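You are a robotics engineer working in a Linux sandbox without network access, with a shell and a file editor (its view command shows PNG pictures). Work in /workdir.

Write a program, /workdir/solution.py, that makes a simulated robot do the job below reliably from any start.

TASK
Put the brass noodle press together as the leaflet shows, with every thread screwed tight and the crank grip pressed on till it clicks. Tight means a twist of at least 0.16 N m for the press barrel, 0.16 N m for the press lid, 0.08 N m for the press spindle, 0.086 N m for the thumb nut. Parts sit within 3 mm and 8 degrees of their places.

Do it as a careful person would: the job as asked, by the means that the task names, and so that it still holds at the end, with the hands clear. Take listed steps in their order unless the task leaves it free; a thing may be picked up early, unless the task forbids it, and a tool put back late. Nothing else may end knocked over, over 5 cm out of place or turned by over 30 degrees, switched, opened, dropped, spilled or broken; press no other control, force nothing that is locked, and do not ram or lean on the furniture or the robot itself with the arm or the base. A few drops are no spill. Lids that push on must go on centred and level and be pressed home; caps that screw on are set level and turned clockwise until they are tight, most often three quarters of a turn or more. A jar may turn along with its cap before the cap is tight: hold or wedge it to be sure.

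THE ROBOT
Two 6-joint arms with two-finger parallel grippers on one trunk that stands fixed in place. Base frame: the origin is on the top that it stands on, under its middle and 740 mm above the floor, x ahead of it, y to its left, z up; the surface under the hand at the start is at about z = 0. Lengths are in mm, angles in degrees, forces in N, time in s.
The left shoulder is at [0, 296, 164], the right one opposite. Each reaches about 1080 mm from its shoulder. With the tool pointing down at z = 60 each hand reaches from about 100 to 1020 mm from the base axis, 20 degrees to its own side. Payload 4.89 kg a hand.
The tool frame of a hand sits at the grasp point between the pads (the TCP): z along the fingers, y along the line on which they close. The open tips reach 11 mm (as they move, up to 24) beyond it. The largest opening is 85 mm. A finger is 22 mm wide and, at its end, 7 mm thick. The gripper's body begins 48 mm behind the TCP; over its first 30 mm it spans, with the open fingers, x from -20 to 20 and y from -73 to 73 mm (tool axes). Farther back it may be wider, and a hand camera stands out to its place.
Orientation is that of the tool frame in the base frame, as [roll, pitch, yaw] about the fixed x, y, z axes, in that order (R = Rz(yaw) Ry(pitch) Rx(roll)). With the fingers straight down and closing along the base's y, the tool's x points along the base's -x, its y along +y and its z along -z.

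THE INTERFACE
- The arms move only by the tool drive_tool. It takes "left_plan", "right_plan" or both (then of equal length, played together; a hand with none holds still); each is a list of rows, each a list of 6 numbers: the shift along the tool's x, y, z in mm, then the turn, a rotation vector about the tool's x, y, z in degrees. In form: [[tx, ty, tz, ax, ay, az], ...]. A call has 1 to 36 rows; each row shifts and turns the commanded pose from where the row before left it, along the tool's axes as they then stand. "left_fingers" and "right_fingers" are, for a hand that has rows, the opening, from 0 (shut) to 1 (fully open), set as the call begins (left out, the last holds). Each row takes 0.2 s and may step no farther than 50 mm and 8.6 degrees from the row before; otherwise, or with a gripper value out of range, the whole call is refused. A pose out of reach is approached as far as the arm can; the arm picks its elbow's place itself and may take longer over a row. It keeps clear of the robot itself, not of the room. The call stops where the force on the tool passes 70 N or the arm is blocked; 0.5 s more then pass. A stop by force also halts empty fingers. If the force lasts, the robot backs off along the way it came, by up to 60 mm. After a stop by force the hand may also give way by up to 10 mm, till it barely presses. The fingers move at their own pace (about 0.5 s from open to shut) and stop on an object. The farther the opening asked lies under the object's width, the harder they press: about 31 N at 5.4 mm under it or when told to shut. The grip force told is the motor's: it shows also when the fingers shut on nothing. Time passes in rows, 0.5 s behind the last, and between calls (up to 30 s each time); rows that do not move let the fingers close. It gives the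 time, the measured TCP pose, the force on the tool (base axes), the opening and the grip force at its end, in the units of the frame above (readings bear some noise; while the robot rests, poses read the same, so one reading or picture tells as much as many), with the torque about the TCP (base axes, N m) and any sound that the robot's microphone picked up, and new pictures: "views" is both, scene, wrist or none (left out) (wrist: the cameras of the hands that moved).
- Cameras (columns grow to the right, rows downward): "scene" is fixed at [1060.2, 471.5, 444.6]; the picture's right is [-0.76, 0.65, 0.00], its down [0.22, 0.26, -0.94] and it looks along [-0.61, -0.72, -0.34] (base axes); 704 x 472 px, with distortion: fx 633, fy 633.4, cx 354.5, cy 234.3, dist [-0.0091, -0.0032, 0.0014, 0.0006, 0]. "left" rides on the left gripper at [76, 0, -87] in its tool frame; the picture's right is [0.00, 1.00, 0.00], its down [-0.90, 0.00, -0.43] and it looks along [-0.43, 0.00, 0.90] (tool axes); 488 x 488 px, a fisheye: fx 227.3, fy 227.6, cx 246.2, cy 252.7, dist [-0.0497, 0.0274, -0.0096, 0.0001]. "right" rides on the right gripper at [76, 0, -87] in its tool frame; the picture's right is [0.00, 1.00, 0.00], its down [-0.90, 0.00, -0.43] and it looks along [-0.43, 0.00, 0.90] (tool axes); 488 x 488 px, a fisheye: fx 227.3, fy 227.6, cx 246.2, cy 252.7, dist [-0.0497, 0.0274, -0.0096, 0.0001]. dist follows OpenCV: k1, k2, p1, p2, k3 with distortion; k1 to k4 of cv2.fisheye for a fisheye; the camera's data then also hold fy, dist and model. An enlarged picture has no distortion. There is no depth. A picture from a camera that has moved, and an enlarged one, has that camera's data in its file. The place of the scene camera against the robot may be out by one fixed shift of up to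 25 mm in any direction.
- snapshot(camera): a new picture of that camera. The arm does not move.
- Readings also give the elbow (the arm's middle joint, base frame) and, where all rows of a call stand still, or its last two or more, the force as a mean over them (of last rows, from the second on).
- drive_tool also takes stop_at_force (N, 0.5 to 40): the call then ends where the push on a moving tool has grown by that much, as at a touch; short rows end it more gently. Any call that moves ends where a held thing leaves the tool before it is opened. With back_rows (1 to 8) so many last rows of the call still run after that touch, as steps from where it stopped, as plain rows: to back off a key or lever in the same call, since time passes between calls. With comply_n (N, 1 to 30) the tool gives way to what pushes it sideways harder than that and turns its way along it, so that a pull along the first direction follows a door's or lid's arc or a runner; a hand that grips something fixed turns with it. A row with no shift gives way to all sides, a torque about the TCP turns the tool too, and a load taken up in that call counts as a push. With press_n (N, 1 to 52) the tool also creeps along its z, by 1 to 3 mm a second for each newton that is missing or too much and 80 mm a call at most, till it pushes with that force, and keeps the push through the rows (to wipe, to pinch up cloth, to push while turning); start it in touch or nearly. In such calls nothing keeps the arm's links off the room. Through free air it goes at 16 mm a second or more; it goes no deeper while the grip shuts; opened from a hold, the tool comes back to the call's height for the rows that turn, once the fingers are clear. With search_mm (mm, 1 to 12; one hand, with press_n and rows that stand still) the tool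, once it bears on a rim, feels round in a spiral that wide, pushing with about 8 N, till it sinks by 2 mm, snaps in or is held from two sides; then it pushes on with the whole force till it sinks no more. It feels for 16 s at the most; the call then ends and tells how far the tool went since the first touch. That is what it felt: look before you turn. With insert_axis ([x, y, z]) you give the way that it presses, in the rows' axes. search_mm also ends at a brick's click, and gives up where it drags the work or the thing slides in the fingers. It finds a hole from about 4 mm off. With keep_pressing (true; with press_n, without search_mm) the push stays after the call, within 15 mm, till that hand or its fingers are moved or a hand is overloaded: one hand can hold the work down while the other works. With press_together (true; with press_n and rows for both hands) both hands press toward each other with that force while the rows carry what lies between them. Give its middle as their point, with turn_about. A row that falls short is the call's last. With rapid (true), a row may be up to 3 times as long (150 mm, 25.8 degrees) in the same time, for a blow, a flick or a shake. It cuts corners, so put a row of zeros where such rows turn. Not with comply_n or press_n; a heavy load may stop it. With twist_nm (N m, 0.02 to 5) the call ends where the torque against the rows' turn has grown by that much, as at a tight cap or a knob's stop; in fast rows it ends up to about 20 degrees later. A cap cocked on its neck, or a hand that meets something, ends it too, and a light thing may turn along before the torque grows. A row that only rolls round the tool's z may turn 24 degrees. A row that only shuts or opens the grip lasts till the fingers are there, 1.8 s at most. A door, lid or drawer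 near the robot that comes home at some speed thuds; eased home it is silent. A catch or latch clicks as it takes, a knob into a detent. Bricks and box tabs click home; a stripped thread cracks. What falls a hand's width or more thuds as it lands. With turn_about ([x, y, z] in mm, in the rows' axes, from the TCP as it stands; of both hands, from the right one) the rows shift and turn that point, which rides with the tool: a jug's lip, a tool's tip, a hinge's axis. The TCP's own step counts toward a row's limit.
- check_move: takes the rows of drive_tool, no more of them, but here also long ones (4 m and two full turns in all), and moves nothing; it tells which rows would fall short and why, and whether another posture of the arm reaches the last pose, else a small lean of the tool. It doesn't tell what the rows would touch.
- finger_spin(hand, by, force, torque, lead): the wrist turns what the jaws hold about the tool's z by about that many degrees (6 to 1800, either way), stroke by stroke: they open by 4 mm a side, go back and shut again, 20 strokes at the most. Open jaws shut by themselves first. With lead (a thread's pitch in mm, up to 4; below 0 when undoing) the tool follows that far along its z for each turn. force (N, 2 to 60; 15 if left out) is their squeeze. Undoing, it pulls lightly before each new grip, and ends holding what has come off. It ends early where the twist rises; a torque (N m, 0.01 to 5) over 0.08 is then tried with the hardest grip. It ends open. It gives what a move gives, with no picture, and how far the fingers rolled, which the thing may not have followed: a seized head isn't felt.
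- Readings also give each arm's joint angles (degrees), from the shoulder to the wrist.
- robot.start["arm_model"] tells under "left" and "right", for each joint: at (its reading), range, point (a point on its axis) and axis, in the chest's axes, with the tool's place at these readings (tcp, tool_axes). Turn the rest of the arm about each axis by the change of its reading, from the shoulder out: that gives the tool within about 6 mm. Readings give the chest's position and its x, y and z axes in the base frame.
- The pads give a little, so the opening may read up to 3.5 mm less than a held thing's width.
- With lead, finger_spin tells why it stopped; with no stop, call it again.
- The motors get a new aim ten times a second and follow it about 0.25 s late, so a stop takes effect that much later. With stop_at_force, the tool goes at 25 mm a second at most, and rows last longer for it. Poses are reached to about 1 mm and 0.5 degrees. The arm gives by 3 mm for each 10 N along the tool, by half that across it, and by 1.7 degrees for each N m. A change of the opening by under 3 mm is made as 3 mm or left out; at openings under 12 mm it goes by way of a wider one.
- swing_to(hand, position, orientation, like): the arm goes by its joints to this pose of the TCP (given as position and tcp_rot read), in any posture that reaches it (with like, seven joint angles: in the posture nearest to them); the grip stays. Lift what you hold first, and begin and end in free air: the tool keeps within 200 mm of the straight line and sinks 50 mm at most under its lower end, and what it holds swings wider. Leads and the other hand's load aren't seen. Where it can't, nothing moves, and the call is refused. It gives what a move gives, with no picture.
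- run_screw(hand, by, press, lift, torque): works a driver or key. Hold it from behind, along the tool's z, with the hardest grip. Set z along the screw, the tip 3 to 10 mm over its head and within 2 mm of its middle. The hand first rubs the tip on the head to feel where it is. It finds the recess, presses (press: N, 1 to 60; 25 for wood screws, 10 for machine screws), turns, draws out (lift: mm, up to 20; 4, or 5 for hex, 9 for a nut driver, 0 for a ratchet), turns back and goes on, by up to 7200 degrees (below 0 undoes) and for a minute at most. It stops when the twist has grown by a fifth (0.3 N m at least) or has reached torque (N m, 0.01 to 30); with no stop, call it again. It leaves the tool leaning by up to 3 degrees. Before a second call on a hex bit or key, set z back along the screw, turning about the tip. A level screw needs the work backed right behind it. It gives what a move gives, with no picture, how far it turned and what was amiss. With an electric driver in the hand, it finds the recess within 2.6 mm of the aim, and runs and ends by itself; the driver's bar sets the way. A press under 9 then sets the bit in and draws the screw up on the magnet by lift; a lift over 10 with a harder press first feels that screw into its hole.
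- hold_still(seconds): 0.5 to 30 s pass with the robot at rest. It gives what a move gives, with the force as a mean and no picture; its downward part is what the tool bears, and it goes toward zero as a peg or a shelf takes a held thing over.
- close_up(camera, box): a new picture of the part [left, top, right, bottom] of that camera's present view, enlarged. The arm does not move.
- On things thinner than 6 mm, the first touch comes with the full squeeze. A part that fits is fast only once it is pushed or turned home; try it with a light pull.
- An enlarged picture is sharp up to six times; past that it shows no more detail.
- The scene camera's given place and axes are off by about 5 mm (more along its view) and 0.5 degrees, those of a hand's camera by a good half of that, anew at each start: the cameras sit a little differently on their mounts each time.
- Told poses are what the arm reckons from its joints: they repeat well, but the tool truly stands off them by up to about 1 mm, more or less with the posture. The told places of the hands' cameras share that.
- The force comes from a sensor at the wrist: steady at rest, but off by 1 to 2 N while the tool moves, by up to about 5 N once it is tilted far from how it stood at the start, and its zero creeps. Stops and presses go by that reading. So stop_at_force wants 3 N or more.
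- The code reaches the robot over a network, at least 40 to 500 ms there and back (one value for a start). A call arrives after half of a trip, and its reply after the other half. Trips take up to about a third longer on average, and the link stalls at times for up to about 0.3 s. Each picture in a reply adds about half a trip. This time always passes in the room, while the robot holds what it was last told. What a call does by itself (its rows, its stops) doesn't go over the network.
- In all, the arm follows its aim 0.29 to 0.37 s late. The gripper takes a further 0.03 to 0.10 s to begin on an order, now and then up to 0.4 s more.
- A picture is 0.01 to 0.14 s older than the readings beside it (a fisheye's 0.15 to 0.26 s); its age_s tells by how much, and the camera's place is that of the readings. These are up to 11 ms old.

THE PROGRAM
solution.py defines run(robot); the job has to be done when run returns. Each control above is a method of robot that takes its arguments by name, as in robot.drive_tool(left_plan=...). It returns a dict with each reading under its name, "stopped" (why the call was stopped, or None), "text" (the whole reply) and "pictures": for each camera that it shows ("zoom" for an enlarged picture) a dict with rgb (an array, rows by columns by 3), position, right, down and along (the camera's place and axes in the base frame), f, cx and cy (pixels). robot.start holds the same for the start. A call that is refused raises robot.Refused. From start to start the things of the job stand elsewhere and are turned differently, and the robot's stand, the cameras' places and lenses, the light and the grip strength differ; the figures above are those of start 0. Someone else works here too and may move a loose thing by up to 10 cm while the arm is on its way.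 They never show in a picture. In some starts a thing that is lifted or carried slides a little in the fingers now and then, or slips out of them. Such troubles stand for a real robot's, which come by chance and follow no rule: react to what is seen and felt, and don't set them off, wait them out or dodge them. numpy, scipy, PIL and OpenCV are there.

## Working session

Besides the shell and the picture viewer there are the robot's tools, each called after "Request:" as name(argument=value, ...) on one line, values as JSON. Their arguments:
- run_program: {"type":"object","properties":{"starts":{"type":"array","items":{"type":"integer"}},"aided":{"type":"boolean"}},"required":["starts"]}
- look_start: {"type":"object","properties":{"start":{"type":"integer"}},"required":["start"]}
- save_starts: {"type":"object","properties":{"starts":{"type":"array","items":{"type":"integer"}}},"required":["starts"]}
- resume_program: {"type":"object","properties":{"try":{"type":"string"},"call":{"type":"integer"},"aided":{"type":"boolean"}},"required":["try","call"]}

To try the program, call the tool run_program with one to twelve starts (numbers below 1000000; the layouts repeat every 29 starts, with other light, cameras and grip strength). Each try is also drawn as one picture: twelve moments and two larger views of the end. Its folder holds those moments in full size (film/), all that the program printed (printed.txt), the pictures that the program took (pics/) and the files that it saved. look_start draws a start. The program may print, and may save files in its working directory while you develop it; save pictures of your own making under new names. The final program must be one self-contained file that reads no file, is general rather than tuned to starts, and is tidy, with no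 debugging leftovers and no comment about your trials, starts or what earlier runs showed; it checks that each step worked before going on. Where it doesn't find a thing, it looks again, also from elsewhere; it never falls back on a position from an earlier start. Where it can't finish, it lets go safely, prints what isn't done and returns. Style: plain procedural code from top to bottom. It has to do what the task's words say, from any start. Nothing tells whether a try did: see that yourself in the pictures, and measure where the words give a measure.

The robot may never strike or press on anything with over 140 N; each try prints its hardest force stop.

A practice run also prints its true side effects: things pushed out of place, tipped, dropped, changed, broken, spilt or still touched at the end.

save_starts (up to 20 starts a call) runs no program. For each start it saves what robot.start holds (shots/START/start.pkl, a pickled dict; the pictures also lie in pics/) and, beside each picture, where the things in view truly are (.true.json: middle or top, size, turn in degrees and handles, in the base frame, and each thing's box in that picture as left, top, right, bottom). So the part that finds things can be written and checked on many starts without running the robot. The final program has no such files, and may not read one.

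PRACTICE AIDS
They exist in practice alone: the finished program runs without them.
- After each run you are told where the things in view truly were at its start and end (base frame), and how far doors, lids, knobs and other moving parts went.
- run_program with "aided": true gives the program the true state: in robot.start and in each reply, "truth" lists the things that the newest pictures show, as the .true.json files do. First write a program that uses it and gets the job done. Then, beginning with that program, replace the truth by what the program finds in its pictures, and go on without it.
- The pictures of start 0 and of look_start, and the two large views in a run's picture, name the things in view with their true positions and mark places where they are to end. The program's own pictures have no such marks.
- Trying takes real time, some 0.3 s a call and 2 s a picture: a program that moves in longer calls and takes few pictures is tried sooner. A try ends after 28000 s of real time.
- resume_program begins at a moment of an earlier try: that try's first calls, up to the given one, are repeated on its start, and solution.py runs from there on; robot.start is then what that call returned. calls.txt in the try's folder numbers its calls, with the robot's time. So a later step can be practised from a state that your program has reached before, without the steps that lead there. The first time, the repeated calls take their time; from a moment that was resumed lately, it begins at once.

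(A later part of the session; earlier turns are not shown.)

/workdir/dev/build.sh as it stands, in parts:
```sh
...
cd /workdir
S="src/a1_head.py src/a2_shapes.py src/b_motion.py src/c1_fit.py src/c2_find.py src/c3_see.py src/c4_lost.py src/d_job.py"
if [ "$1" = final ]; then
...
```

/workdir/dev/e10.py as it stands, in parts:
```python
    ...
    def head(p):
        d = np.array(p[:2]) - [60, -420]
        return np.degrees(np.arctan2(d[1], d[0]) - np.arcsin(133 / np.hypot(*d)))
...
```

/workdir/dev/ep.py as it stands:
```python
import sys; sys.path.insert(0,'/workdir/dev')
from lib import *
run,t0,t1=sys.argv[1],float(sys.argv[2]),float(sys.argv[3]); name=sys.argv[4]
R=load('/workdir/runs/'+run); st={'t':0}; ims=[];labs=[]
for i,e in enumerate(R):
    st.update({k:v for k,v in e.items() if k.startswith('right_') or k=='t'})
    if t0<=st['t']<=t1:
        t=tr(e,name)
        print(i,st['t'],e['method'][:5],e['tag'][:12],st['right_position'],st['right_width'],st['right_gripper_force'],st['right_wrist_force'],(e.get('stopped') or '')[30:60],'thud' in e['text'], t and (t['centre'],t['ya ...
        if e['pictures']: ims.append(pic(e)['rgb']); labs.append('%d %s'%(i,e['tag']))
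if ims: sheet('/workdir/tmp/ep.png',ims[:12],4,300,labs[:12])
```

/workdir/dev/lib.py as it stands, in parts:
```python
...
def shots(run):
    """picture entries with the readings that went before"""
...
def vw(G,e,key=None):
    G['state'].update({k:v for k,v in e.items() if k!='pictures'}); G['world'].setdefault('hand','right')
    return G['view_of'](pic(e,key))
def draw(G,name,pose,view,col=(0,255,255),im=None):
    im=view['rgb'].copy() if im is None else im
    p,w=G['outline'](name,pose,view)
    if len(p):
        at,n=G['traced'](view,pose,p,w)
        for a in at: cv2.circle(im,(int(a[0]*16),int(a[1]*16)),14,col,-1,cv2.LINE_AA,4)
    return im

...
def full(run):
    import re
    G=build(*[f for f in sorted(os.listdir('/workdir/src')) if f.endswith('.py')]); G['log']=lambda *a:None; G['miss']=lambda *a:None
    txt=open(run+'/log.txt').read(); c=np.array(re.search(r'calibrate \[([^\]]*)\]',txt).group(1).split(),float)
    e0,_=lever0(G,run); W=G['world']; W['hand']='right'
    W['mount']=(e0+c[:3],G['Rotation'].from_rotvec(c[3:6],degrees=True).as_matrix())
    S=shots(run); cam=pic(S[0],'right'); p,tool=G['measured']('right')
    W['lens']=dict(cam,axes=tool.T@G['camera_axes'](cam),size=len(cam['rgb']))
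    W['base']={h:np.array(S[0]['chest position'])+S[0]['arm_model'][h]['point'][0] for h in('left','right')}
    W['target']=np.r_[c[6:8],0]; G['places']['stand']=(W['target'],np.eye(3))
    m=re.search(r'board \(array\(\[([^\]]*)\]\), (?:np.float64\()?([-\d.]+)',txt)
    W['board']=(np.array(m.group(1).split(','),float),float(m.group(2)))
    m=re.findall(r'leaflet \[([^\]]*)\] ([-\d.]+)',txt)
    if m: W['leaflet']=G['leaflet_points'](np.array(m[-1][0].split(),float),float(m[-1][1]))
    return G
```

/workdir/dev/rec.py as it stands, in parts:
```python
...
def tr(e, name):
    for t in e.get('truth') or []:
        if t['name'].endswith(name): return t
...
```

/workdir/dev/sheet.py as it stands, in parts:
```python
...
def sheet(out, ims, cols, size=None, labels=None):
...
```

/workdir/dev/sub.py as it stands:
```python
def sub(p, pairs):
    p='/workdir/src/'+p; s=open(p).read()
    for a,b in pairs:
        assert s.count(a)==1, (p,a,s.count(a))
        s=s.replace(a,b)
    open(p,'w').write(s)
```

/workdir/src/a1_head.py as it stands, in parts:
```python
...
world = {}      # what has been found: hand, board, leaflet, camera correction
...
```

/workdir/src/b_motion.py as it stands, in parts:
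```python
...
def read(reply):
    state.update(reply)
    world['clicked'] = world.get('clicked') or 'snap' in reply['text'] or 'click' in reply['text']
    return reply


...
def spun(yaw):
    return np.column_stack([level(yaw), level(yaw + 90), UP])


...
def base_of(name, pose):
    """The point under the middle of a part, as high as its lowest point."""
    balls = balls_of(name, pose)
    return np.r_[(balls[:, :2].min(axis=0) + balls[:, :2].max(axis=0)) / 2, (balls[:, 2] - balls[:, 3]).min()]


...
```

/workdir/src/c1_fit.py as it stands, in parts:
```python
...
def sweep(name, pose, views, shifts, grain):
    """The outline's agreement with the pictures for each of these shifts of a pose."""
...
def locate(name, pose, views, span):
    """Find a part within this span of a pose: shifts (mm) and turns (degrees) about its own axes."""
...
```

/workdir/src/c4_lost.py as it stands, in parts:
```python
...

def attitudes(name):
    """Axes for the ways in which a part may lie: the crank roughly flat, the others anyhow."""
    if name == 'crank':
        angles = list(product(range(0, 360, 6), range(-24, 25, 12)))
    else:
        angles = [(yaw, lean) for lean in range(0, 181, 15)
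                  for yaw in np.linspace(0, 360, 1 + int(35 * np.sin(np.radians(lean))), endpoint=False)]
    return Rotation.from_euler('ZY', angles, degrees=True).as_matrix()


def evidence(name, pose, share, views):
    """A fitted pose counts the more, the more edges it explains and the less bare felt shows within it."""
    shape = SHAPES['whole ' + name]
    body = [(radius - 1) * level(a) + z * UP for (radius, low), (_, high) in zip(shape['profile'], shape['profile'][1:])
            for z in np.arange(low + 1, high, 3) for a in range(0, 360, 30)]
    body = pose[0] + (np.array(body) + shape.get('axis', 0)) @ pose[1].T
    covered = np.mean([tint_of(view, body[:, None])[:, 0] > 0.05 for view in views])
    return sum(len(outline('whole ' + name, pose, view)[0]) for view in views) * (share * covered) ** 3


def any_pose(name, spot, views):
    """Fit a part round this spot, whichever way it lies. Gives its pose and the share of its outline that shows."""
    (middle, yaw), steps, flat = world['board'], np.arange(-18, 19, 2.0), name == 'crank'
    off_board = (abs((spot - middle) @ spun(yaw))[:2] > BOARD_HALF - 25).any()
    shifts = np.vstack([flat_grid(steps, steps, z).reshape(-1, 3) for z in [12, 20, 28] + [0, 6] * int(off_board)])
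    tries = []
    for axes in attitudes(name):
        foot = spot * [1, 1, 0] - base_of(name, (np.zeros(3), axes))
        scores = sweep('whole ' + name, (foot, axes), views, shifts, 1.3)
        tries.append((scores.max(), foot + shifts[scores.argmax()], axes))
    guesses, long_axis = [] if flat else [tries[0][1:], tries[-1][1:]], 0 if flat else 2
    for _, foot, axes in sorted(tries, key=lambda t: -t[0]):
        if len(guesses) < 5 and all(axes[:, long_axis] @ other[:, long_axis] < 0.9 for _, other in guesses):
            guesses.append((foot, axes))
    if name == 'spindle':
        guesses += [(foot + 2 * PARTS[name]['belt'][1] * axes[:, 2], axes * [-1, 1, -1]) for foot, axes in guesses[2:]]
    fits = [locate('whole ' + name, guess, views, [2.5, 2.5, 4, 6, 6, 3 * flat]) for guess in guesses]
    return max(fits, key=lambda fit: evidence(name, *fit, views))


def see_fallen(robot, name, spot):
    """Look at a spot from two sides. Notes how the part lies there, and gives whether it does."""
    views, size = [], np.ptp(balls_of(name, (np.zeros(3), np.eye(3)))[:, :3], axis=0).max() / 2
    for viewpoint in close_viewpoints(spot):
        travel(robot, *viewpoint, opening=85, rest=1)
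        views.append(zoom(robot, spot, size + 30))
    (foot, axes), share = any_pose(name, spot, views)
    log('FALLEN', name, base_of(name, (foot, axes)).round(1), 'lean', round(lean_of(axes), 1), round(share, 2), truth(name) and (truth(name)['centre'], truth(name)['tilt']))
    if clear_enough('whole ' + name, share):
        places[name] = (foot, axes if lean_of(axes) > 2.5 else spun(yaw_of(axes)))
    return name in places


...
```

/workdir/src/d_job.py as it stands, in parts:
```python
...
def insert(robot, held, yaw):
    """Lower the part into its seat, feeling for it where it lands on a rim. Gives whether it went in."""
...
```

Request:
run_program(starts=[0,1,7,8], aided=true)

```text
start 0: the program ran to its end; ended at 675 s after 299 calls; force stops 0; side effects: none; picture: runs/022_start0/film.png
truly, at the start (base frame, mm): noodle die middle [415.0, -226.0, 20.0], turned -76.0 degrees; press piston middle [708.0, -222.0, 42.0], turned -47.0 degrees; press crank middle [635.0, 31.0, 36.0], turned 90.0 degrees; press barrel middle [657.0, -334.0, 55.0], turned 30.0 degrees; press lid middle [436.0, -407.0, 26.0], turned -44.0 degrees; press spindle middle [513.0, 168.0, 42.0], turned -100.0 degrees; thumb nut middle [569.0, 61.0, 20.0], turned -164.0 degrees; crank grip middle [545.0, 120.0, 32.0], turned 90.0 degrees; press stand middle [565.0, -160.0, 40.0], turned 90.0 degrees; tambi press leaflet middle [235.0, -130.0, 133.0], turned 86.0 degrees; tambi press work board middle [555.0, -160.0, 20.0], turned 90.0 degrees; maize cup middle [280.0, -680.0, 168.0], turned -90.0 degrees
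truly, at the end (base frame, mm): noodle die middle [565.0, -160.0, 70.0], turned 48.0 degrees; press piston middle [440.0, -273.0, 28.0], turned 76.0 degrees; press crank middle [635.0, 32.0, 36.0], turned 90.0 degrees; press barrel middle [565.0, -160.0, 105.0], turned 25.0 degrees; press lid middle [436.0, -407.0, 26.0], turned -44.0 degrees; press spindle middle [513.0, 168.0, 42.0], turned -100.0 degrees; thumb nut middle [569.0, 61.0, 20.0], turned -164.0 degrees; crank grip middle [545.0, 120.0, 32.0], turned 90.0 degrees; press stand middle [565.0, -160.0, 40.0], turned 90.0 degrees; tambi press leaflet middle [235.0, -130.0, 133.0], turned 86.0 degrees; tambi press work board middle [555.0, -160.0, 20.0], turned 90.0 degrees
62 LOST die [ 443. -246.  213.] foot [ 443. -247.  183.] None
72 FALLEN die [ 457.4 -278.3   12.1] lean 0.1 0.83 ([457.0, -278.0, 20.0], 0)
185 LOST piston [ 644. -161.  250.] foot [ 644. -160.  175.] None
206 FALLEN piston [ 692.3 -219.8   13.9] lean 107.0 0.66 ([698.0, -225.0, 29.0], 107)
206 TURN piston cost 46.8 [ 701. -228.   46.] yaw -51 tilt -15 -15 32.0
254 FALLEN piston [ 437.  -277.6   14.9] lean 106.3 0.55 ([440.0, -276.0, 29.0], 107)
254 TURN piston cost 45.5 [ 450. -275.   48.] yaw 4 tilt 5 5 32.0
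299 FALLEN piston [ 438.1 -273.6   13.2] lean 106.7 0.78 ([440.0, -272.0, 28.0], 107)
299 TURN piston cost 45.6 [ 451. -272.   46.] yaw 3 tilt 5 5 32.0
343 FALLEN piston [ 438.1 -273.6   13.1] lean 106.3 0.6 ([440.0, -272.0, 28.0], 107)
343 TURN piston cost 45.5 [ 451. -272.   46.] yaw 3 tilt 5 5 32.0
388 FALLEN piston [ 437.9 -273.6   13.2] lean 106.7 0.74 ([440.0, -273.0, 28.0], 107)
388 TURN piston cost 45.6 [ 451. -272.   46.] yaw 3 tilt 5 5 32.0
432 FALLEN piston [ 437.9 -273.7   13. ] lean 106.7 0.7 ([440.0, -273.0, 28.0], 107)
432 TURN piston cost 45.6 [ 451. -272.   46.] yaw 2 tilt 5 5 32.0
473 FALLEN piston [ 438.4 -273.3   13.7] lean 106.8 0.77 ([440.0, -272.0, 28.0], 107)
473 TURN piston cost 45.6 [ 452. -272.   46.] yaw 3 tilt 5 5 32.0
514 FALLEN piston [ 438.1 -273.6   13.1] lean 106.8 0.72 ([440.0, -273.0, 28.0], 107)
514 TURN piston cost 45.6 [ 451. -272.   46.] yaw 2 tilt 5 5 32.0
554 FALLEN piston [ 438.2 -273.5   13.2] lean 106.9 0.78 ([440.0, -273.0, 28.0], 107)
554 TURN piston cost 45.7 [ 451. -272.   46.] yaw 2 tilt 5 5 32.0
594 FALLEN piston [ 438.4 -270.3   13.1] lean 106.6 0.61 ([440.0, -270.0, 29.0], 107)
594 TURN piston cost 45.6 [ 452. -270.   46.] yaw 0 tilt 5 5 32.0
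638 FALLEN piston [ 437.5 -276.7   14. ] lean 107.3 0.77 ([440.0, -276.0, 29.0], 107)
638 TURN piston cost 45.8 [ 451. -276.   46.] yaw 2 tilt 5 5 32.0
Not fitted: piston, lid, spindle, crank, nut, grip

start 1: the program ran to its end; ended at 831 s after 447 calls; force stops 0; side effects: none; picture: runs/022_start1/film.png
truly, at the start (base frame, mm): noodle die middle [552.0, -29.0, 20.0], turned 73.0 degrees; press piston middle [567.0, -265.0, 42.0], turned 93.0 degrees; press crank middle [635.0, 31.0, 36.0], turned 90.0 degrees; press barrel middle [432.0, -442.0, 55.0], turned 79.0 degrees; press lid middle [569.0, -491.0, 26.0], turned 97.0 degrees; press spindle middle [620.0, -276.0, 42.0], turned -27.0 degrees; thumb nut middle [567.0, 50.0, 20.0], turned -69.0 degrees; crank grip middle [509.0, 42.0, 32.0], turned -95.0 degrees; press stand middle [565.0, -160.0, 40.0], turned 90.0 degrees; tambi press leaflet middle [228.0, -124.0, 133.0], turned 91.0 degrees; maize cup middle [280.0, -680.0, 168.0], turned -90.0 degrees; tambi press work board middle [555.0, -160.0, 20.0], turned 90.0 degrees
truly, at the end (base frame, mm): noodle die middle [566.0, -159.0, 70.0], turned 136.0 degrees; press piston middle [566.0, -159.0, 108.0], turned 65.0 degrees; press crank middle [566.0, -126.0, 192.0], turned 89.0 degrees; press barrel middle [566.0, -159.0, 105.0], turned 93.0 degrees; press lid middle [566.0, -159.0, 151.0], turned -73.0 degrees; press spindle middle [566.0, -159.0, 170.0], turned 179.0 degrees; thumb nut middle [554.0, -13.0, 24.0], turned -6.0 degrees; crank grip middle [509.0, 42.0, 32.0], turned -95.0 degrees; tambi press leaflet middle [232.0, -124.0, 133.0], turned 92.0 degrees; press stand middle [566.0, -159.0, 40.0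], turned 90.0 degrees; tambi press work board middle [555.0, -160.0, 20.0], turned 90.0 degrees
57 LOST die [580.  28. 142.] foot [580.  28. 112.] None
66 FALLEN die [598.7  -5.9  13.7] lean 10.3 0.61 ([598.0, -6.0, 24.0], 11)
193 LOST piston [ 532. -304.  274.] foot [ 532. -304.  200.] None
201 FALLEN piston [ 541.2 -237.2   12.6] lean 91.4 0.71 ([546.0, -236.0, 35.0], 91)
201 TURN piston cost 59.2 [ 547. -231.   54.] yaw 78 tilt -15 -15 32.0
246 FALLEN piston [ 433.3 -270.5   13. ] lean 106.9 0.79 ([439.0, -268.0, 28.0], 107)
246 TURN piston cost 15.0 [ 445. -243.   38.] yaw 76 tilt 55 -45 32.0
357 LOST lid [ 592. -305.  229.] foot [ 592. -305.  190.] None
366 FALLEN lid [ 552.1 -352.9   12.4] lean 0.1 0.53 ([552.0, -353.0, 26.0], 0)
464 LOST spindle [ 642. -256.  237.] foot [ 641. -256.  184.] None
473 FALLEN spindle [ 624.8 -271.4   17.3] lean 179.7 0.74 ([625.0, -271.0, 42.0], 0)
473 TURN spindle cost 38.3 [ 611. -272.   58.] yaw 5 tilt -45 55 42.0
517 FALLEN spindle [ 438.7 -195.5   12.3] lean 90.0 0.47 ([436.0, -194.0, 25.0], 90)
517 TURN spindle cost 2.9 [ 432. -181.   41.] yaw -75 tilt -35 55 42.0
662 LOST crank [587. -45. 199.] foot [580. -52. 172.] None
671 FALLEN crank [599.6 -31.6  10.5] lean 0.3 0.78 ([600.0, -31.0, 28.0], 0)
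734 LOST nut [504.  32. 212.] foot [504.  32. 181.] None
742 FALLEN nut [553.2 -17.6  12. ] lean 23.7 0.27 ([554.0, -13.0, 24.0], 90)
756 FALLEN nut [630.6  11.7   9.3] lean 106.0 0.35 ([554.0, -13.0, 24.0], 90)
768 FALLEN nut [641.6  66.8   8. ] lean 107.3 0.32 ([554.0, -13.0, 24.0], 90)
791 FALLEN nut [ 378.  -444.    -2.9] lean 87.9 0.36 ([554.0, -13.0, 24.0], 90)
829 SURVEY missing ['nut']
Not fitted: nut, grip

start 7: the program ran to its end; ended at 764 s after 325 calls; force stops 0; side effects: press spindle on the floor; press spindle was dropped, not set down; press die was dropped, not set down; press lid was dropped, not set down; picture: runs/022_start7/film.png
truly, at the start (base frame, mm): noodle die middle [520.0, -334.0, 20.0], turned -18.0 degrees; press piston middle [703.0, -209.0, 42.0], turned -53.0 degrees; press crank middle [635.0, 31.0, 36.0], turned 90.0 degrees; press barrel middle [437.0, -412.0, 55.0], turned 94.0 degrees; press lid middle [697.0, -333.0, 26.0], turned 171.0 degrees; press spindle middle [649.0, 138.0, 42.0], turned 180.0 degrees; thumb nut middle [499.0, 102.0, 20.0], turned -21.0 degrees; crank grip middle [583.0, 19.0, 32.0], turned 123.0 degrees; press stand middle [565.0, -160.0, 40.0], turned 90.0 degrees; tambi press work board middle [555.0, -160.0, 20.0], turned 90.0 degrees
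truly, at the end (base frame, mm): noodle die middle [565.0, -160.0, 70.0], turned 12.0 degrees; press piston middle [566.0, -160.0, 108.0], turned -6.0 degrees; press crank middle [634.0, 37.0, 36.0], turned 93.0 degrees; press barrel middle [565.0, -160.0, 105.0], turned 103.0 degrees; press lid middle [565.0, -160.0, 151.0], turned 99.0 degrees; press spindle middle [1045.0, -142.0, -727.0], turned -127.0 degrees; thumb nut middle [499.0, 102.0, 20.0], turned -21.0 degrees; crank grip middle [583.0, 19.0, 32.0], turned 123.0 degrees; press stand middle [565.0, -160.0, 40.0], turned 90.0 degrees; tambi press work board middle [555.0, -160.0, 20.0], turned 90.0 degrees
76 LOST die [ 546. -229.  230.] foot [ 546. -229.  200.] None
98 FALLEN die [ 543.1 -266.    11.8] lean 0.2 0.8 ([543.0, -266.0, 20.0], 0)
233 LOST piston [ 664. -129.  271.] foot [ 664. -129.  196.] None
243 FALLEN piston [ 670.8 -241.9   13. ] lean 107.1 0.69 ([672.0, -244.0, 29.0], 107)
243 TURN piston cost 46.6 [ 673. -255.   45.] yaw -87 tilt 5 5 32.0
295 FALLEN piston [ 582.6 -302.5   13. ] lean 107.0 0.78 ([589.0, -298.0, 29.0], 107)
295 TURN piston cost 23.1 [ 603. -279.   40.] yaw -127 tilt -45 55 32.0
398 LOST lid [ 584. -226.  237.] foot [ 583. -226.  196.] None
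420 FALLEN lid [ 591.3 -286.2   11.6] lean 0.3 0.59 ([592.0, -287.0, 26.0], 0)
541 LOST spindle [646. -12. 251.] foot [646. -12. 196.] None
554 FALLEN spindle [ 733.5 -207.3   13.9] lean 113.1 0.28 ([1045.0, -142.0, -727.0], 90)
573 FALLEN spindle [634.6  66.8  13.8] lean 107.2 0.32 ([1045.0, -142.0, -727.0], 90)
592 FALLEN spindle [ 550.  -102.1   30.3] lean 104.7 0.31 ([1045.0, -142.0, -727.0], 90)
613 FALLEN spindle [ 738.1 -315.6   13.2] lean 112.2 0.23 ([1045.0, -142.0, -727.0], 90)
634 FALLEN spindle [627.7  62.3   8.1] lean 72.3 0.22 ([1045.0, -142.0, -727.0], 90)
658 FALLEN spindle [670.5 198.9  25.1] lean 87.4 0.29 ([1045.0, -142.0, -727.0], 90)
682 FALLEN spindle [616.4  20.2   8.7] lean 91.6 0.35 ([1045.0, -142.0, -727.0], 90)
702 FALLEN spindle [ 369.4 -394.7   13.6] lean 72.8 0.17 ([1045.0, -142.0, -727.0], 90)
760 SURVEY missing ['spindle']
Not fitted: spindle, crank, nut, grip

start 8: the program ran to its end; ended at 877 s after 480 calls; force stops 0; side effects: none; picture: runs/022_start8/film.png
truly, at the start (base frame, mm): noodle die middle [430.0, -156.0, 20.0], turned -148.0 degrees; press piston middle [447.0, -321.0, 42.0], turned -22.0 degrees; press crank middle [635.0, 31.0, 36.0], turned 90.0 degrees; press barrel middle [689.0, -124.0, 55.0], turned 48.0 degrees; press lid middle [450.0, -465.0, 26.0], turned 168.0 degrees; press spindle middle [526.0, 207.0, 30.0], turned -174.0 degrees; thumb nut middle [573.0, 79.0, 20.0], turned 6.0 degrees; crank grip middle [518.0, 49.0, 32.0], turned 74.0 degrees; press stand middle [565.0, -160.0, 40.0], turned 90.0 degrees; tambi press work board middle [555.0, -160.0, 20.0], turned 90.0 degrees; tambi press leaflet middle [257.0, -106.0, 133.0], turned 90.0 degrees; maize cup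 middle [280.0, -680.0, 168.0], turned -90.0 degrees
truly, at the end (base frame, mm): noodle die middle [566.0, -160.0, 70.0], turned -119.0 degrees; press piston middle [566.0, -160.0, 108.0], turned -147.0 degrees; press crank middle [567.0, -129.0, 194.0], turned 88.0 degrees; press barrel middle [566.0, -160.0, 105.0], turned 23.0 degrees; press lid middle [566.0, -160.0, 151.0], turned 113.0 degrees; press spindle middle [566.0, -160.0, 170.0], turned 178.0 degrees; thumb nut middle [566.0, -160.0, 196.0], turned 110.0 degrees; crank grip middle [568.0, -96.0, 208.0], turned 24.0 degrees; press stand middle [566.0, -160.0, 40.0], turned 90.0 degrees; tambi press work board middle [555.0, -160.0, 20.0], turned 90.0 degrees; tambi press leaflet middle [258.0, -106.0, 133.0], turned 90.0 degrees
61 LOST die [432. -70. 182.] foot [432. -70. 152.] None
71 FALLEN die [ 418.7 -102.4   11.9] lean 0.4 0.79 ([417.0, -102.0, 20.0], 0)
185 LOST piston [ 509. -311.  218.] foot [ 509. -310.  143.] None
194 FALLEN piston [ 548.7 -249.2   12.8] lean 0.1 0.72 ([548.0, -248.0, 42.0], 0)
256 LOST lid [ 483. -281.  148.] foot [ 483. -281.  108.] None
266 FALLEN lid [ 494.  -324.5   12. ] lean 0.4 0.67 ([493.0, -323.0, 26.0], 0)
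352 MOVED spindle [ 1.2  3.8 -1. ]
368 LOST spindle [509. -16. 214.] foot [508. -16. 160.] None
377 FALLEN spindle [567.4 -13.9  12.2] lean 89.8 0.45 ([567.0, -14.0, 25.0], 90)
377 TURN spindle cost 3.3 [582. -15.  41.] yaw 177 tilt -35 55 42.0
528 LOST crank [641.  31. 159.] foot [643.  21. 132.] None
537 FALLEN crank [642.8   4.5  18.6] lean 0.4 0.89 ([641.0, 6.0, 36.0], 0)
566 SLID crank [ 1.1 -0.2 -1.9] lean 0.7 0.83 2
601 LOST nut [534. -27. 193.] foot [533. -27. 162.] None
610 FALLEN nut [559.8 -55.3  11.1] lean 1.0 0.74 ([559.0, -55.0, 20.0], 0)
764 LOST grip [503.  15. 270.] foot [504.  15. 224.] None
771 FALLEN grip [506.3  43.2  10.6] lean 87.0 0.76 ([505.0, 43.0, 23.0], 86)
771 TURN grip cost 45.3 [505.  38.  37.] yaw -106 tilt 45 45 39.0
813 FALLEN grip [465.3  81.6  10.6] lean 87.4 0.7 ([464.0, 82.0, 23.0], 87)
813 TURN grip cost 2.5 [472. 103.  37.] yaw 73 tilt 45 -42 39.0
The press is assembled.
```

```bash
cd /workdir; python3 dev/ep.py 022_start1 734 757 nut | cut -c1-150; grep -h "spots" runs/022_start*/log.txt | cut -c1-220 | sed 's/np.float64//g; s/array//g' | head -40
```

```text
403 734.6 drive search nut [503.4, 31.4, 265.1] 50.0 0.1 [-0.2, 0.6, -0.6]  False ([554.0, -13.0, 24.0], -6.0, 90)
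404 736.3 drive search nut [477.8, -23.2, 268.6] 85.1 0.1 [-0.1, 0.6, -0.1]  False ([554.0, -13.0, 24.0], -6.0, 90)
405 736.3 snaps search nut [477.8, -23.2, 268.6] 85.1 0.1 [-0.1, 0.6, -0.1]  False ([554.0, -13.0, 24.0], -6.0, 90)
406 738.6 drive see_fallen n [555.9, -13.7, 130.1] 85.1 0.0 [-0.5, 0.5, 0.5]  False ([554.0, -13.0, 24.0], -6.0, 90)
407 738.6 close see_fallen n [555.9, -13.7, 130.1] 85.1 0.0 [-0.5, 0.5, 0.5]  False ([554.0, -13.0, 24.0], -6.0, 90)
408 742.2 drive see_fallen n [555.7, -12.8, 130.2] 84.7 0.0 [-0.6, 0.5, -0.1]  False ([554.0, -13.0, 24.0], -6.0, 90)
409 742.2 close see_fallen n [555.7, -12.8, 130.2] 84.7 0.0 [-0.6, 0.5, -0.1]  False ([554.0, -13.0, 24.0], -6.0, 90)
410 752.8 drive see_fallen n [633.7, 9.5, 129.3] 85.1 0.0 [-1.0, 0.6, 0.2]  False ([554.0, -13.0, 24.0], -6.0, 90)
411 752.8 close see_fallen n [633.7, 9.5, 129.3] 85.1 0.0 [-1.0, 0.6, 0.2]  False ([554.0, -13.0, 24.0], -6.0, 90)
412 755.6 drive see_fallen n [633.9, 9.2, 130.6] 85.1 0.1 [0.2, 0.7, -0.1]  False ([554.0, -13.0, 24.0], -6.0, 90)
413 755.6 close see_fallen n [633.9, 9.2, 130.6] 85.1 0.1 [0.2, 0.7, -0.1]  False ([554.0, -13.0, 24.0], -6.0, 90)
66 spots [((0.42), ([ 454., -279.,   20.])), ((0.11), ([337., -74.,  20.])), ((0.07), ([ 388., -224.,   20.])), ((0.02), ([461., 203.,  20.])), ((0.02
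200 spots [((0.28), ([ 694., -218.,   33.])), ((0.06), ([ 714., -379.,   33.])), ((0.05), ([397., 173.,  33.])), ((0.04), ([ 386., -450.,   33.])), ((
248 spots [((0.43), ([ 438., -276.,   33.])), ((0.07), ([ 722., -225.,   33.])), ((0.05), ([ 714., -347.,   33.])), ((0.04), ([ 322., -430.,   33.])), (np.float
293 spots [((0.41), ([ 433., -255.,   33.])), ((0.08), ([ 723., -239.,   33.])), ((0.05), ([ 476., -591.,   33.])), ((0.05), ([ 714., -348.,   33.])), (np.float
337 spots [((0.44), ([ 439., -273.,   33.])), ((0.08), ([ 723., -222.,   33.])), ((0.05), ([ 714., -347.,   33.])), ((0.04), ([ 395., -228.,   33.])), (np.float
382 spots [((0.42), ([ 439., -273.,   33.])), ((0.08), ([ 723., -224.,   33.])), ((0.06), ([350., -55.,  33.])), ((0.05), ([ 720., -345.,   33.])), ((
426 spots [((0.43), ([ 438., -272.,   33.])), ((0.08), ([ 723., -226.,   33.])), ((0.07), ([347., -81.,  33.])), ((0.04), ([ 395., -225.,   33.])), ((
467 spots [((0.44), ([ 440., -272.,   33.])), ((0.08), ([ 723., -228.,   33.])), ((0.05), ([ 720., -346.,   33.])), ((0.04), ([ 395., -228.,   33.])), (np.float
507 spots [((0.43), ([ 439., -272.,   33.])), ((0.08), ([ 723., -224.,   33.])), ((0.06), ([355., -26.,  33.])), ((0.05), ([ 714., -348.,   33.])), ((
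548 spots [((0.42), ([ 436., -274.,   33.])), ((0.12), ([ 477., -575.,   33.])), ((0.08), ([ 723., -233.,   33.])), ((0.05), ([ 395., -227.,   33.])), (np.float
588 spots [((0.45), ([ 440., -269.,   33.])), ((0.08), ([ 722., -225.,   33.])), ((0.04), ([ 714., -346.,   33.])), ((0.04), ([ 395., -224.,   33.])), (np.float
632 spots [((0.43), ([ 436., -276.,   33.])), ((0.08), ([ 723., -223.,   33.])), ((0.05), ([ 714., -346.,   33.])), ((0.04), ([ 395., -224.,   33.])), (np.float
60 spots [((0.4), ([601.,  -6.,  20.])), ((0.03), ([ 602., -131.,   20.])), ((0.01), ([ 565., -202.,   20.]))]
195 spots [((0.35), ([ 542., -236.,   33.])), ((0.07), ([ 381., -448.,   33.])), ((0.02), ([513.,  21.,  33.])), ((0.01), ([572.,  37.,  33.]))]
241 spots [((0.47), ([ 433., -270.,   33.])), ((0.08), ([ 392., -508.,   33.])), ((0.01), ([ 580., -453.,   33.]))]
360 spots [((0.29), ([ 552., -352.,   23.])), ((0.1), ([ 376., -449.,   23.])), ((0.07), ([ 568., -519.,   23.])), ((0.01), ([ 310., -597.,   23.]))]
467 spots [((0.21), ([ 630., -276.,   33.])), ((0.2), ([ 566., -505.,   33.])), ((0.09), ([ 409., -496.,   33.]))]
511 spots [((0.45), ([ 437., -192.,   33.])), ((0.16), ([ 566., -505.,   33.])), ((0.1), ([ 409., -500.,   33.])), ((0.07), ([392., 175.,  33.]))]
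665 spots [((0.42), ([608., -25.,  18.])), ((0.14), ([636.,  65.,  18.])), ((0.13), ([ 410., -496.,   18.])), ((0.09), ([ 569., -524.,   18.]))]
736 spots [((0.36), ([556., -13.,  20.])), ((0.15), ([634.,  10.,  20.])), ((0.13), ([637.,  64.,  20.])), ((0.06), ([ 411., -493.,   20.])), ((0.04),
779 spots [((0.35), ([555., -19.,  20.])), ((0.18), ([633.,  10.,  20.])), ((0.16), ([635.,  64.,  20.])), ((0.12), ([ 600., -140.,   20.])), ((0.11),
782 spots [((0.34), ([555.,  -9.,  20.])), ((0.2), ([633.,  64.,  20.])), ((0.16), ([638.,   9.,  20.])), ((0.07), ([ 381., -507.,   20.])), ((0.04), 
785 spots [((0.18), ([638.,   9.,  20.])), ((0.18), ([638.,  62.,  20.])), ((0.08), ([ 375., -450.,   20.])), ((0.04), ([ 568., -521.,   20.]))]
91 spots [((0.42), ([ 542., -265.,   20.])), ((0.03), ([ 561., -127.,   20.]))]
236 spots [((0.32), ([ 670., -241.,   33.])), ((0.11), ([ 721., -210.,   33.])), ((0.06), ([383.,  91.,  33.])), ((0.05), ([ 389., -455.,   33.]))]
288 spots [((0.45), ([ 582., -303.,   33.])), ((0.1), ([ 384., -442.,   33.])), ((0.08), ([ 722., -208.,   33.])), ((0.02), ([ 576., -186.,   33.])), (np.float6
413 spots [((0.29), ([ 591., -286.,   23.])), ((0.15), ([ 726., -206.,   23.])), ((0.14), ([ 723., -332.,   23.])), ((0.1), ([ 378., -448.,   23.])), (np.float6
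546 spots [((0.19), ([ 717., -213.,   33.])), ((0.14), ([631.,  74.,  33.])), ((0.06), ([ 562., -118.,   33.])), ((0.01), ([272.,  87.,  33.]))]
605 spots [((0.12), ([ 718., -329.,   33.])), ((0.1), ([ 721., -209.,   33.])), ((0.1), ([625.,  59.,  33.])), ((0.07), ([ 372., -426.,   33.])), ((0.
650 spots [((0.16), ([655., 180.,  33.])), ((0.16), ([624.,  56.,  33.])), ((0.1), ([ 722., -209.,   33.])), ((0.09), ([ 720., -332.,   33.])), ((0.09
674 spots [((0.19), ([623.,   5.,  33.])), ((0.08), ([ 720., -335.,   33.])), ((0.06), ([ 385., -411.,   33.])), ((0.05), ([ 585., -207.,   33.])), ((
64 spots [((0.41), ([ 414., -106.,   20.])), ((0.11), ([728.,  51.,  20.])), ((0.06), ([737., 212.,  20.])), ((0.03), ([308., 138.,  20.])), ((0.02), 
188 spots [((0.34), ([ 538., -246.,   33.])), ((0.08), ([ 780., -249.,   33.])), ((0.07), ([ 723., -428.,   33.])), ((0.05), ([ 600., -198.,   33.])), (np.float
260 spots [((0.4), ([ 494., -327.,   23.])), ((0.12), ([ 740., -117.,   23.])), ((0.11), ([ 475., -578.,   23.])), ((0.1), ([ 369., -428.,   23.])), (
371 spots [((0.35), ([566., -16.,  33.])), ((0.12), ([ 732., -145.,   33.])), ((0.1), ([526., 206.,  33.])), ((0.06), ([ 356., -310.,   33.])), ((0.04
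532 spots [((0.4), ([653., -11.,  18.])), ((0.2), ([635.,  63.,  18.])), ((0.18), ([623.,  31.,  18.])), ((0.17), ([ 738., -148.,   18.])), ((0.11), a
604 spots [((0.36), ([559., -57.,  20.])), ((0.16), ([636.,   8.,  20.])), ((0.15), ([636.,  62.,  20.])), ((0.14), ([525., 215.,  20.])), ((0.13), ar
765 spots [((0.18), ([506.,  40.,  27.])), ((0.03), ([525., 210.,  27.])), ((0.02), ([335., 191.,  27.])), ((0.02), ([ 735., -148.,   27.])), ((0.02),
808 spots [((0.21), ([467.,  83.,  27.])), ((0.05), ([ 545., -119.,   27.])), ((0.04), ([528., 212.,  27.])), ((0.03), ([ 608., -135.,   27.])), ((0.0
```

View /workdir/tmp/ep.png

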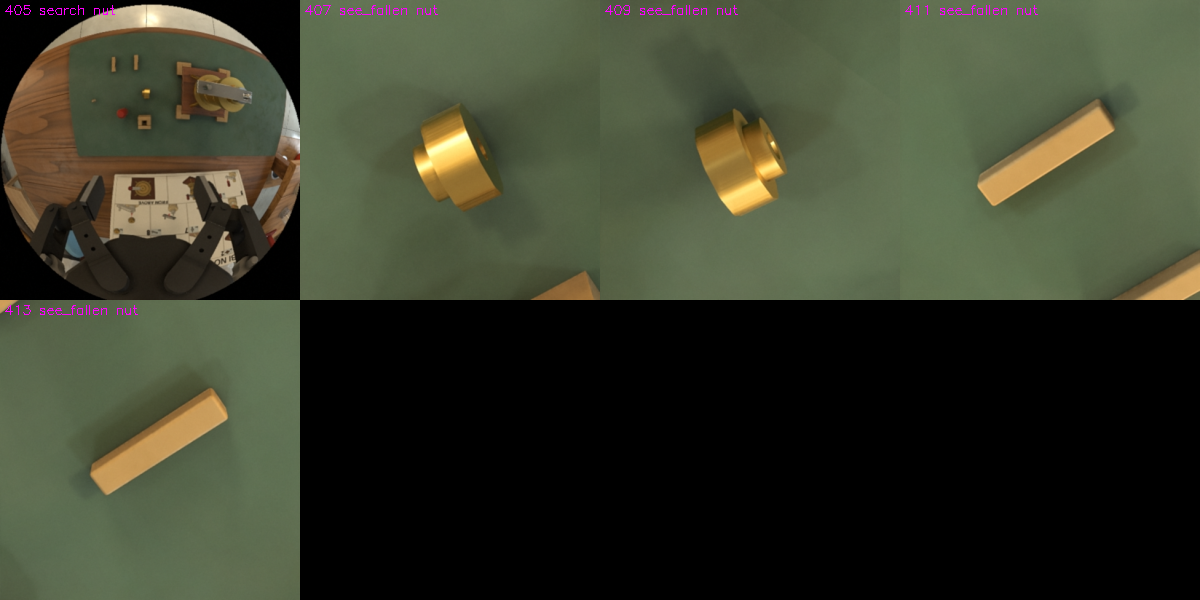

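```bash
cd /workdir; cat > dev/t_any.py <<'EOF'
import sys,time,re; sys.path.insert(0,'/workdir/dev')
from lib import *
def cases(runs):
    for run in runs:
        S=shots(run)
        for a,b in zip(S,S[1:]):
            if a['tag'].startswith('see_fallen') and b['tag']==a['tag'] and b['i']==a['i']+2 and not a.get('used'):
                b['used']=True; yield run,a['tag'].split()[1],[a,b]
        for n in 'die barrel piston lid spindle crank nut grip'.split():
            E=[e for e in S if e['tag']=='drop '+n]
            if len(E)==4: yield run,n,E[2:]
def centre_of(G,views):
    A=sum(np.eye(3)-np.outer(v['axes'][:,2],v['axes'][:,2]) for v in views); b=sum((np.eye(3)-np.outer(v['axes'][:,2],v['axes'][:,2]))@v['position'] for v in views)
    return np.linalg.solve(A,b)
if __name__=='__main__':
  names=sys.argv[1].split(','); verbose=os.environ.get('V'); ims=[];labs=[]
  runs=[r for p in sys.argv[2:] for r in sorted(glob.glob('/workdir/runs/'+p))]
  Gs={}
  for run,n,E in cases(runs):
        if n not in names: continue
        G=Gs.get(run) or Gs.setdefault(run,full(run))
        t=tr(E[0],n) or tr(E[1],n); views=[vw(G,e) for e in E]; spot=centre_of(G,views)
        there=t and np.linalg.norm((np.array(t['centre'])-spot)[:2])<22
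        if not there and not os.environ.get('ALL'): continue
        fits=[]; ev=G.setdefault('_ev',G['evidence'])
        def e2(name,pose,share,views):
            v=ev(name,pose,share,views); fits.append((v,share,G['lean_of'](pose[1]))); return v
        G['evidence']=e2; t0=time.time()
        pose,share=G['any_pose'](n,spot,views)
        mid=pose[0]+pose[1]@([31.3,0,15.5] if n=='crank' else [0,0,G['PARTS'][n]['bulk'][-1][1]/2])
        ok=there and abs(G['lean_of'](pose[1])-t['tilt'])<4 and np.linalg.norm(mid-t['centre'])<2.8
        print('ok ' if ok else 'BAD' if there else 'none',run[-11:],E[0]['i'],n,t and t['tilt'],'%.0fs'%(time.time()-t0),' | '.join('e%.1f s%.2f L%.0f'%f for f in sorted(fits,reverse=True)[:9 if verbose else 2]),flush=True)
        if not ok: ims+=[draw(G,'whole '+n,pose,v) for v in views]; labs+=[run[-11:]+n]*2
  if ims: sheet('/workdir/tmp/s_%s.png'%names[0],ims,6,260,labs)
EOF
V=1 python3 dev/t_any.py nut 022_start1
cat > tmp/t.py <<'EOF'
import sys; sys.path.insert(0,'/workdir/dev')
from t_any import *
run='/workdir/runs/022_start1'; G=full(run)
for r,n,E in cases([run]):
    if n=='nut': break
views=[vw(G,e) for e in E]; spot=centre_of(G,views); print(spot)
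steps=np.arange(-18,19,2.0); shifts=np.vstack([G['flat_grid'](steps,steps,z).reshape(-1,3) for z in [12,20,28]])
for grain in (1.3,0.9):
  best={}
  for axes in G['attitudes']('nut'):
    foot=spot*[1,1,0]-G['base_of']('nut',(np.zeros(3),axes)); sc=G['sweep']('whole nut',(foot,axes),views,shifts,grain)
    L=round(G['lean_of'](axes)); best[L]=max(best.get(L,(0,)),(round(sc.max(),2),round(G['yaw_of'](axes)),tuple(shifts[sc.argmax()].tolist())))
  print(best)
EOF
python3 tmp/t.py | sed 's/np.float64//g'
```

```text
BAD /022_start1 407 nut 90 8s e2.3 s0.28 L37 | e1.3 s0.22 L171 | e1.2 s0.24 L7 | e1.1 s0.22 L145 | e0.7 s0.20 L33
[555.78066112 -13.4516694   57.25101366]
{0: ((0.48), 0, (-2.0, -2.0, 12.0)), 15: ((0.53), -108, (-2.0, 0.0, 12.0)), 30: ((0.48), 120, (-2.0, -2.0, 12.0)), 45: ((0.48), -115, (0.0, 0.0, 12.0)), 60: ((0.43), -116, (0.0, 0.0, 12.0)), 75: ((0.4), 0, (2.0, -6.0, 20.0)), 90: ((0.44), -53, (-2.0, 0.0, 12.0)), 105: ((0.4), 0, (2.0, -4.0, 20.0)), 120: ((0.43), -6, (-2.0, -2.0, 12.0)), 135: ((0.46), -7, (-2.0, -2.0, 12.0)), 150: ((0.49), 0, (0.0, 0.0, 12.0)), 165: ((0.52), 108, (-2.0, 0.0, 12.0)), 180: ((0.44), 180, (0.0, -2.0, 20.0))}
{0: ((0.41), 0, (0.0, -2.0, 12.0)), 15: ((0.45), 72, (0.0, -4.0, 12.0)), 30: ((0.45), 20, (-2.0, -4.0, 12.0)), 45: ((0.43), -14, (-4.0, -2.0, 12.0)), 60: ((0.4), -12, (-4.0, -2.0, 12.0)), 75: ((0.4), -11, (-4.0, -2.0, 12.0)), 90: ((0.46), -53, (-2.0, 0.0, 12.0)), 105: ((0.37), 169, (-6.0, -2.0, 12.0)), 120: ((0.39), -6, (0.0, -4.0, 20.0)), 135: ((0.43), -22, (0.0, -2.0, 12.0)), 150: ((0.44), -140, (-4.0, 0.0, 12.0)), 165: ((0.46), -72, (-4.0, 0.0, 12.0)), 180: ((0.41), 180, (-2.0, -2.0, 12.0))}
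```

```bash
cd /workdir; cat >> dev/sub.py <<'EOF'
def cut(f,a,b,new=''):
    p='/workdir/src/'+f; s=open(p).read(); i=s.index(a); j=s.index(b,i) if b else len(s)
    open(p,'w').write(s[:i]+new+s[j:])
EOF
cat > tmp/e.py <<'EOF'
import sys,re; sys.path.insert(0,'/workdir/dev')
from sub import *
cut('c4_lost.py','def attitudes','def evidence','''def attitudes(name):
    """The ways in which a part may lie, as (yaw, lean): the crank roughly flat, the spindle not on its head."""
    if name == 'crank':
        return list(product(range(0, 360, 6), range(-24, 25, 12)))
    return [(yaw, lean) for lean in range(0, 121 if name == 'spindle' else 181, 15)
            for yaw in np.linspace(0, 360, 1 + int(35 * np.sin(np.radians(lean))), endpoint=False)]


''')
cut('c4_lost.py','    tries = []\n','def see_fallen','''    tries, span = [], [2, 2, 4, 6, 6, 3 * flat]
    for yaw, lean in attitudes(name):
        axes = Rotation.from_euler('ZY', [yaw, lean], degrees=True).as_matrix()
        foot = spot * [1, 1, 0] - base_of(name, (np.zeros(3), axes))
        scores = sweep('whole ' + name, (foot, axes), views, shifts, 1.2)
        tries.append((scores.max(), lean, (foot + shifts[scores.argmax()], axes)))
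    tries.sort(key=lambda t: t[0])
    fits = [locate('whole ' + name, pose, views, span) for pose in {lean: pose for _, lean, pose in tries}.values()]
    fits.sort(key=lambda fit: evidence(name, *fit, views))
    length = 0 if flat else 2
    for (_, axes), _ in fits[-2:]:
        end_for_end = [pose for _, _, pose in tries if pose[1][:, length] @ axes[:, length] < -0.97]
        fits += [locate('whole ' + name, pose, views, span) for pose in end_for_end[-1:]]
    return max(fits, key=lambda fit: evidence(name, *fit, views))


''')
sub('c4_lost.py',[("(middle, yaw), steps, flat = world['board'], np.arange(-18, 19, 2.0), name == 'crank'\n    off_board = (abs((spot - middle) @ spun(yaw))","(middle, board_yaw), steps, flat = world['board'], np.arange(-18, 19, 2.0), name == 'crank'\n    off_board = (abs((spot - middle) @ spun(board_yaw))")])
EOF
python3 tmp/e.py
export OMP_NUM_THREADS=1 OPENBLAS_NUM_THREADS=1
python3 dev/t_any.py spindle,nut,grip,crank '02[12]_*' > tmp/o1.txt 2>&1 & python3 dev/t_any.py lid,die,barrel '02[12]_*' > tmp/o2.txt 2>&1; wait; cat tmp/o1.txt tmp/o2.txt
```

```text
BAD /021_start0 123 spindle 72 10s e18.7 s0.54 L109 | e18.7 s0.54 L109
ok  /021_start0 143 crank 0 19s e113.2 s0.84 L1 | e113.2 s0.84 L1
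ok  /021_start0 162 nut 0 13s e66.2 s0.73 L1 | e66.2 s0.73 L1
ok  /021_start0 181 grip 87 14s e81.6 s0.71 L87 | e81.6 s0.71 L87
ok  /021_start1 124 spindle 90 10s e31.6 s0.62 L90 | e31.6 s0.62 L90
ok  /021_start1 144 crank 23 18s e107.4 s0.79 L22 | e107.4 s0.79 L22
BAD 021_start11 108 spindle 106 9s e3.2 s0.31 L72 | e3.2 s0.31 L72
ok  021_start11 128 crank 6 18s e131.7 s0.86 L7 | e131.7 s0.86 L7
ok  021_start11 148 nut 180 13s e59.9 s0.62 L180 | e59.9 s0.62 L180
ok  021_start11 168 grip 87 13s e107.8 s0.77 L87 | e107.8 s0.77 L87
ok  /021_start7 124 spindle 90 9s e11.6 s0.47 L88 | e11.6 s0.47 L88
ok  /021_start7 144 crank 0 18s e137.8 s0.88 L0 | e137.8 s0.88 L0
ok  /021_start7 164 nut 0 12s e32.6 s0.57 L0 | e32.6 s0.57 L0
ok  /021_start7 184 grip 86 14s e95.2 s0.75 L87 | e95.2 s0.75 L87
ok  /021_start8 121 spindle 90 8s e11.4 s0.46 L90 | e6.2 s0.43 L90
ok  /021_start8 141 crank 0 17s e90.8 s0.84 L1 | e90.8 s0.84 L1
ok  /021_start8 161 nut 180 12s e85.7 s0.69 L180 | e85.7 s0.69 L180
ok  /021_start8 181 grip 86 14s e72.7 s0.72 L86 | e72.7 s0.72 L86
ok  /021_start9 122 spindle 90 9s e21.3 s0.51 L90 | e9.3 s0.47 L90
ok  /021_start9 141 crank 0 17s e112.1 s0.89 L0 | e112.1 s0.89 L0
ok  /021_start9 161 nut 0 13s e75.9 s0.76 L0 | e75.9 s0.76 L0
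ok  /021_start9 181 grip 86 14s e116.9 s0.80 L86 | e116.9 s0.80 L86
ok  /022_start1 267 spindle 0 9s e34.4 s0.62 L0 | e34.4 s0.62 L0
BAD /022_start1 283 spindle 90 9s e10.1 s0.45 L90 | e10.1 s0.45 L90
ok  /022_start1 369 crank 0 17s e107.1 s0.79 L0 | e107.1 s0.79 L0
ok  /022_start1 407 nut 90 12s e82.1 s0.72 L90 | e82.1 s0.72 L90
BAD /022_start8 218 spindle 90 9s e5.9 s0.42 L90 | e5.9 s0.42 L90
ok  /022_start8 301 crank 0 16s e158.8 s0.89 L0 | e158.8 s0.89 L0
ok  /022_start8 339 nut 0 11s e70.8 s0.74 L1 | e70.8 s0.74 L1
ok  /022_start8 429 grip 86 15s e96.6 s0.76 L87 | e96.6 s0.76 L87
ok  /022_start8 445 grip 87 15s e75.3 s0.70 L87 | e75.3 s0.70 L87
ok  /021_start0 47 die 0 18s e114.0 s0.86 L0 | e114.0 s0.86 L0
ok  /021_start0 65 barrel 0 37s e411.1 s0.80 L0 | e411.1 s0.80 L0
ok  /021_start0 104 lid 0 28s e141.3 s0.63 L0 | e141.3 s0.63 L0
ok  /021_start1 47 die 0 17s e111.9 s0.85 L0 | e111.9 s0.85 L0
ok  /021_start1 66 barrel 94 36s e206.7 s0.76 L94 | e206.7 s0.76 L94
ok  /021_start1 105 lid 0 26s e158.4 s0.66 L0 | e158.4 s0.66 L0
ok  021_start11 47 die 0 17s e82.2 s0.81 L0 | e82.2 s0.81 L0
ok  021_start11 67 barrel 94 33s e240.6 s0.80 L94 | e240.6 s0.80 L94
ok  021_start11 88 lid 0 27s e179.9 s0.69 L0 | e179.9 s0.69 L0
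ok  /021_start7 46 die 0 17s e92.4 s0.79 L0 | e92.4 s0.79 L0
ok  /021_start7 66 barrel 94 35s e211.4 s0.77 L94 | e211.4 s0.77 L94
ok  /021_start7 104 lid 180 28s e196.7 s0.74 L180 | e196.7 s0.74 L180
ok  /021_start8 47 die 0 17s e89.3 s0.81 L0 | e89.3 s0.81 L0
ok  /021_start8 101 lid 0 25s e120.6 s0.60 L0 | e120.6 s0.60 L0
ok  /021_start9 47 die 0 16s e99.2 s0.84 L0 | e99.2 s0.84 L0
ok  /021_start9 102 lid 0 28s e109.1 s0.58 L0 | e109.1 s0.58 L0
ok  /022_start0 53 die 0 17s e108.8 s0.83 L0 | e108.8 s0.83 L0
ok  /022_start1 51 die 11 17s e50.9 s0.63 L10 | e40.0 s0.58 L10
ok  /022_start1 212 lid 0 26s e104.2 s0.57 L0 | e104.2 s0.57 L0
ok  /022_start7 56 die 0 17s e92.6 s0.80 L0 | e92.6 s0.80 L0
ok  /022_start7 194 lid 0 26s e96.9 s0.56 L1 | e96.9 s0.56 L1
ok  /022_start8 53 die 0 16s e79.9 s0.79 L0 | e79.9 s0.79 L0
ok  /022_start8 162 lid 0 26s e174.6 s0.68 L0 | e174.6 s0.68 L0
```

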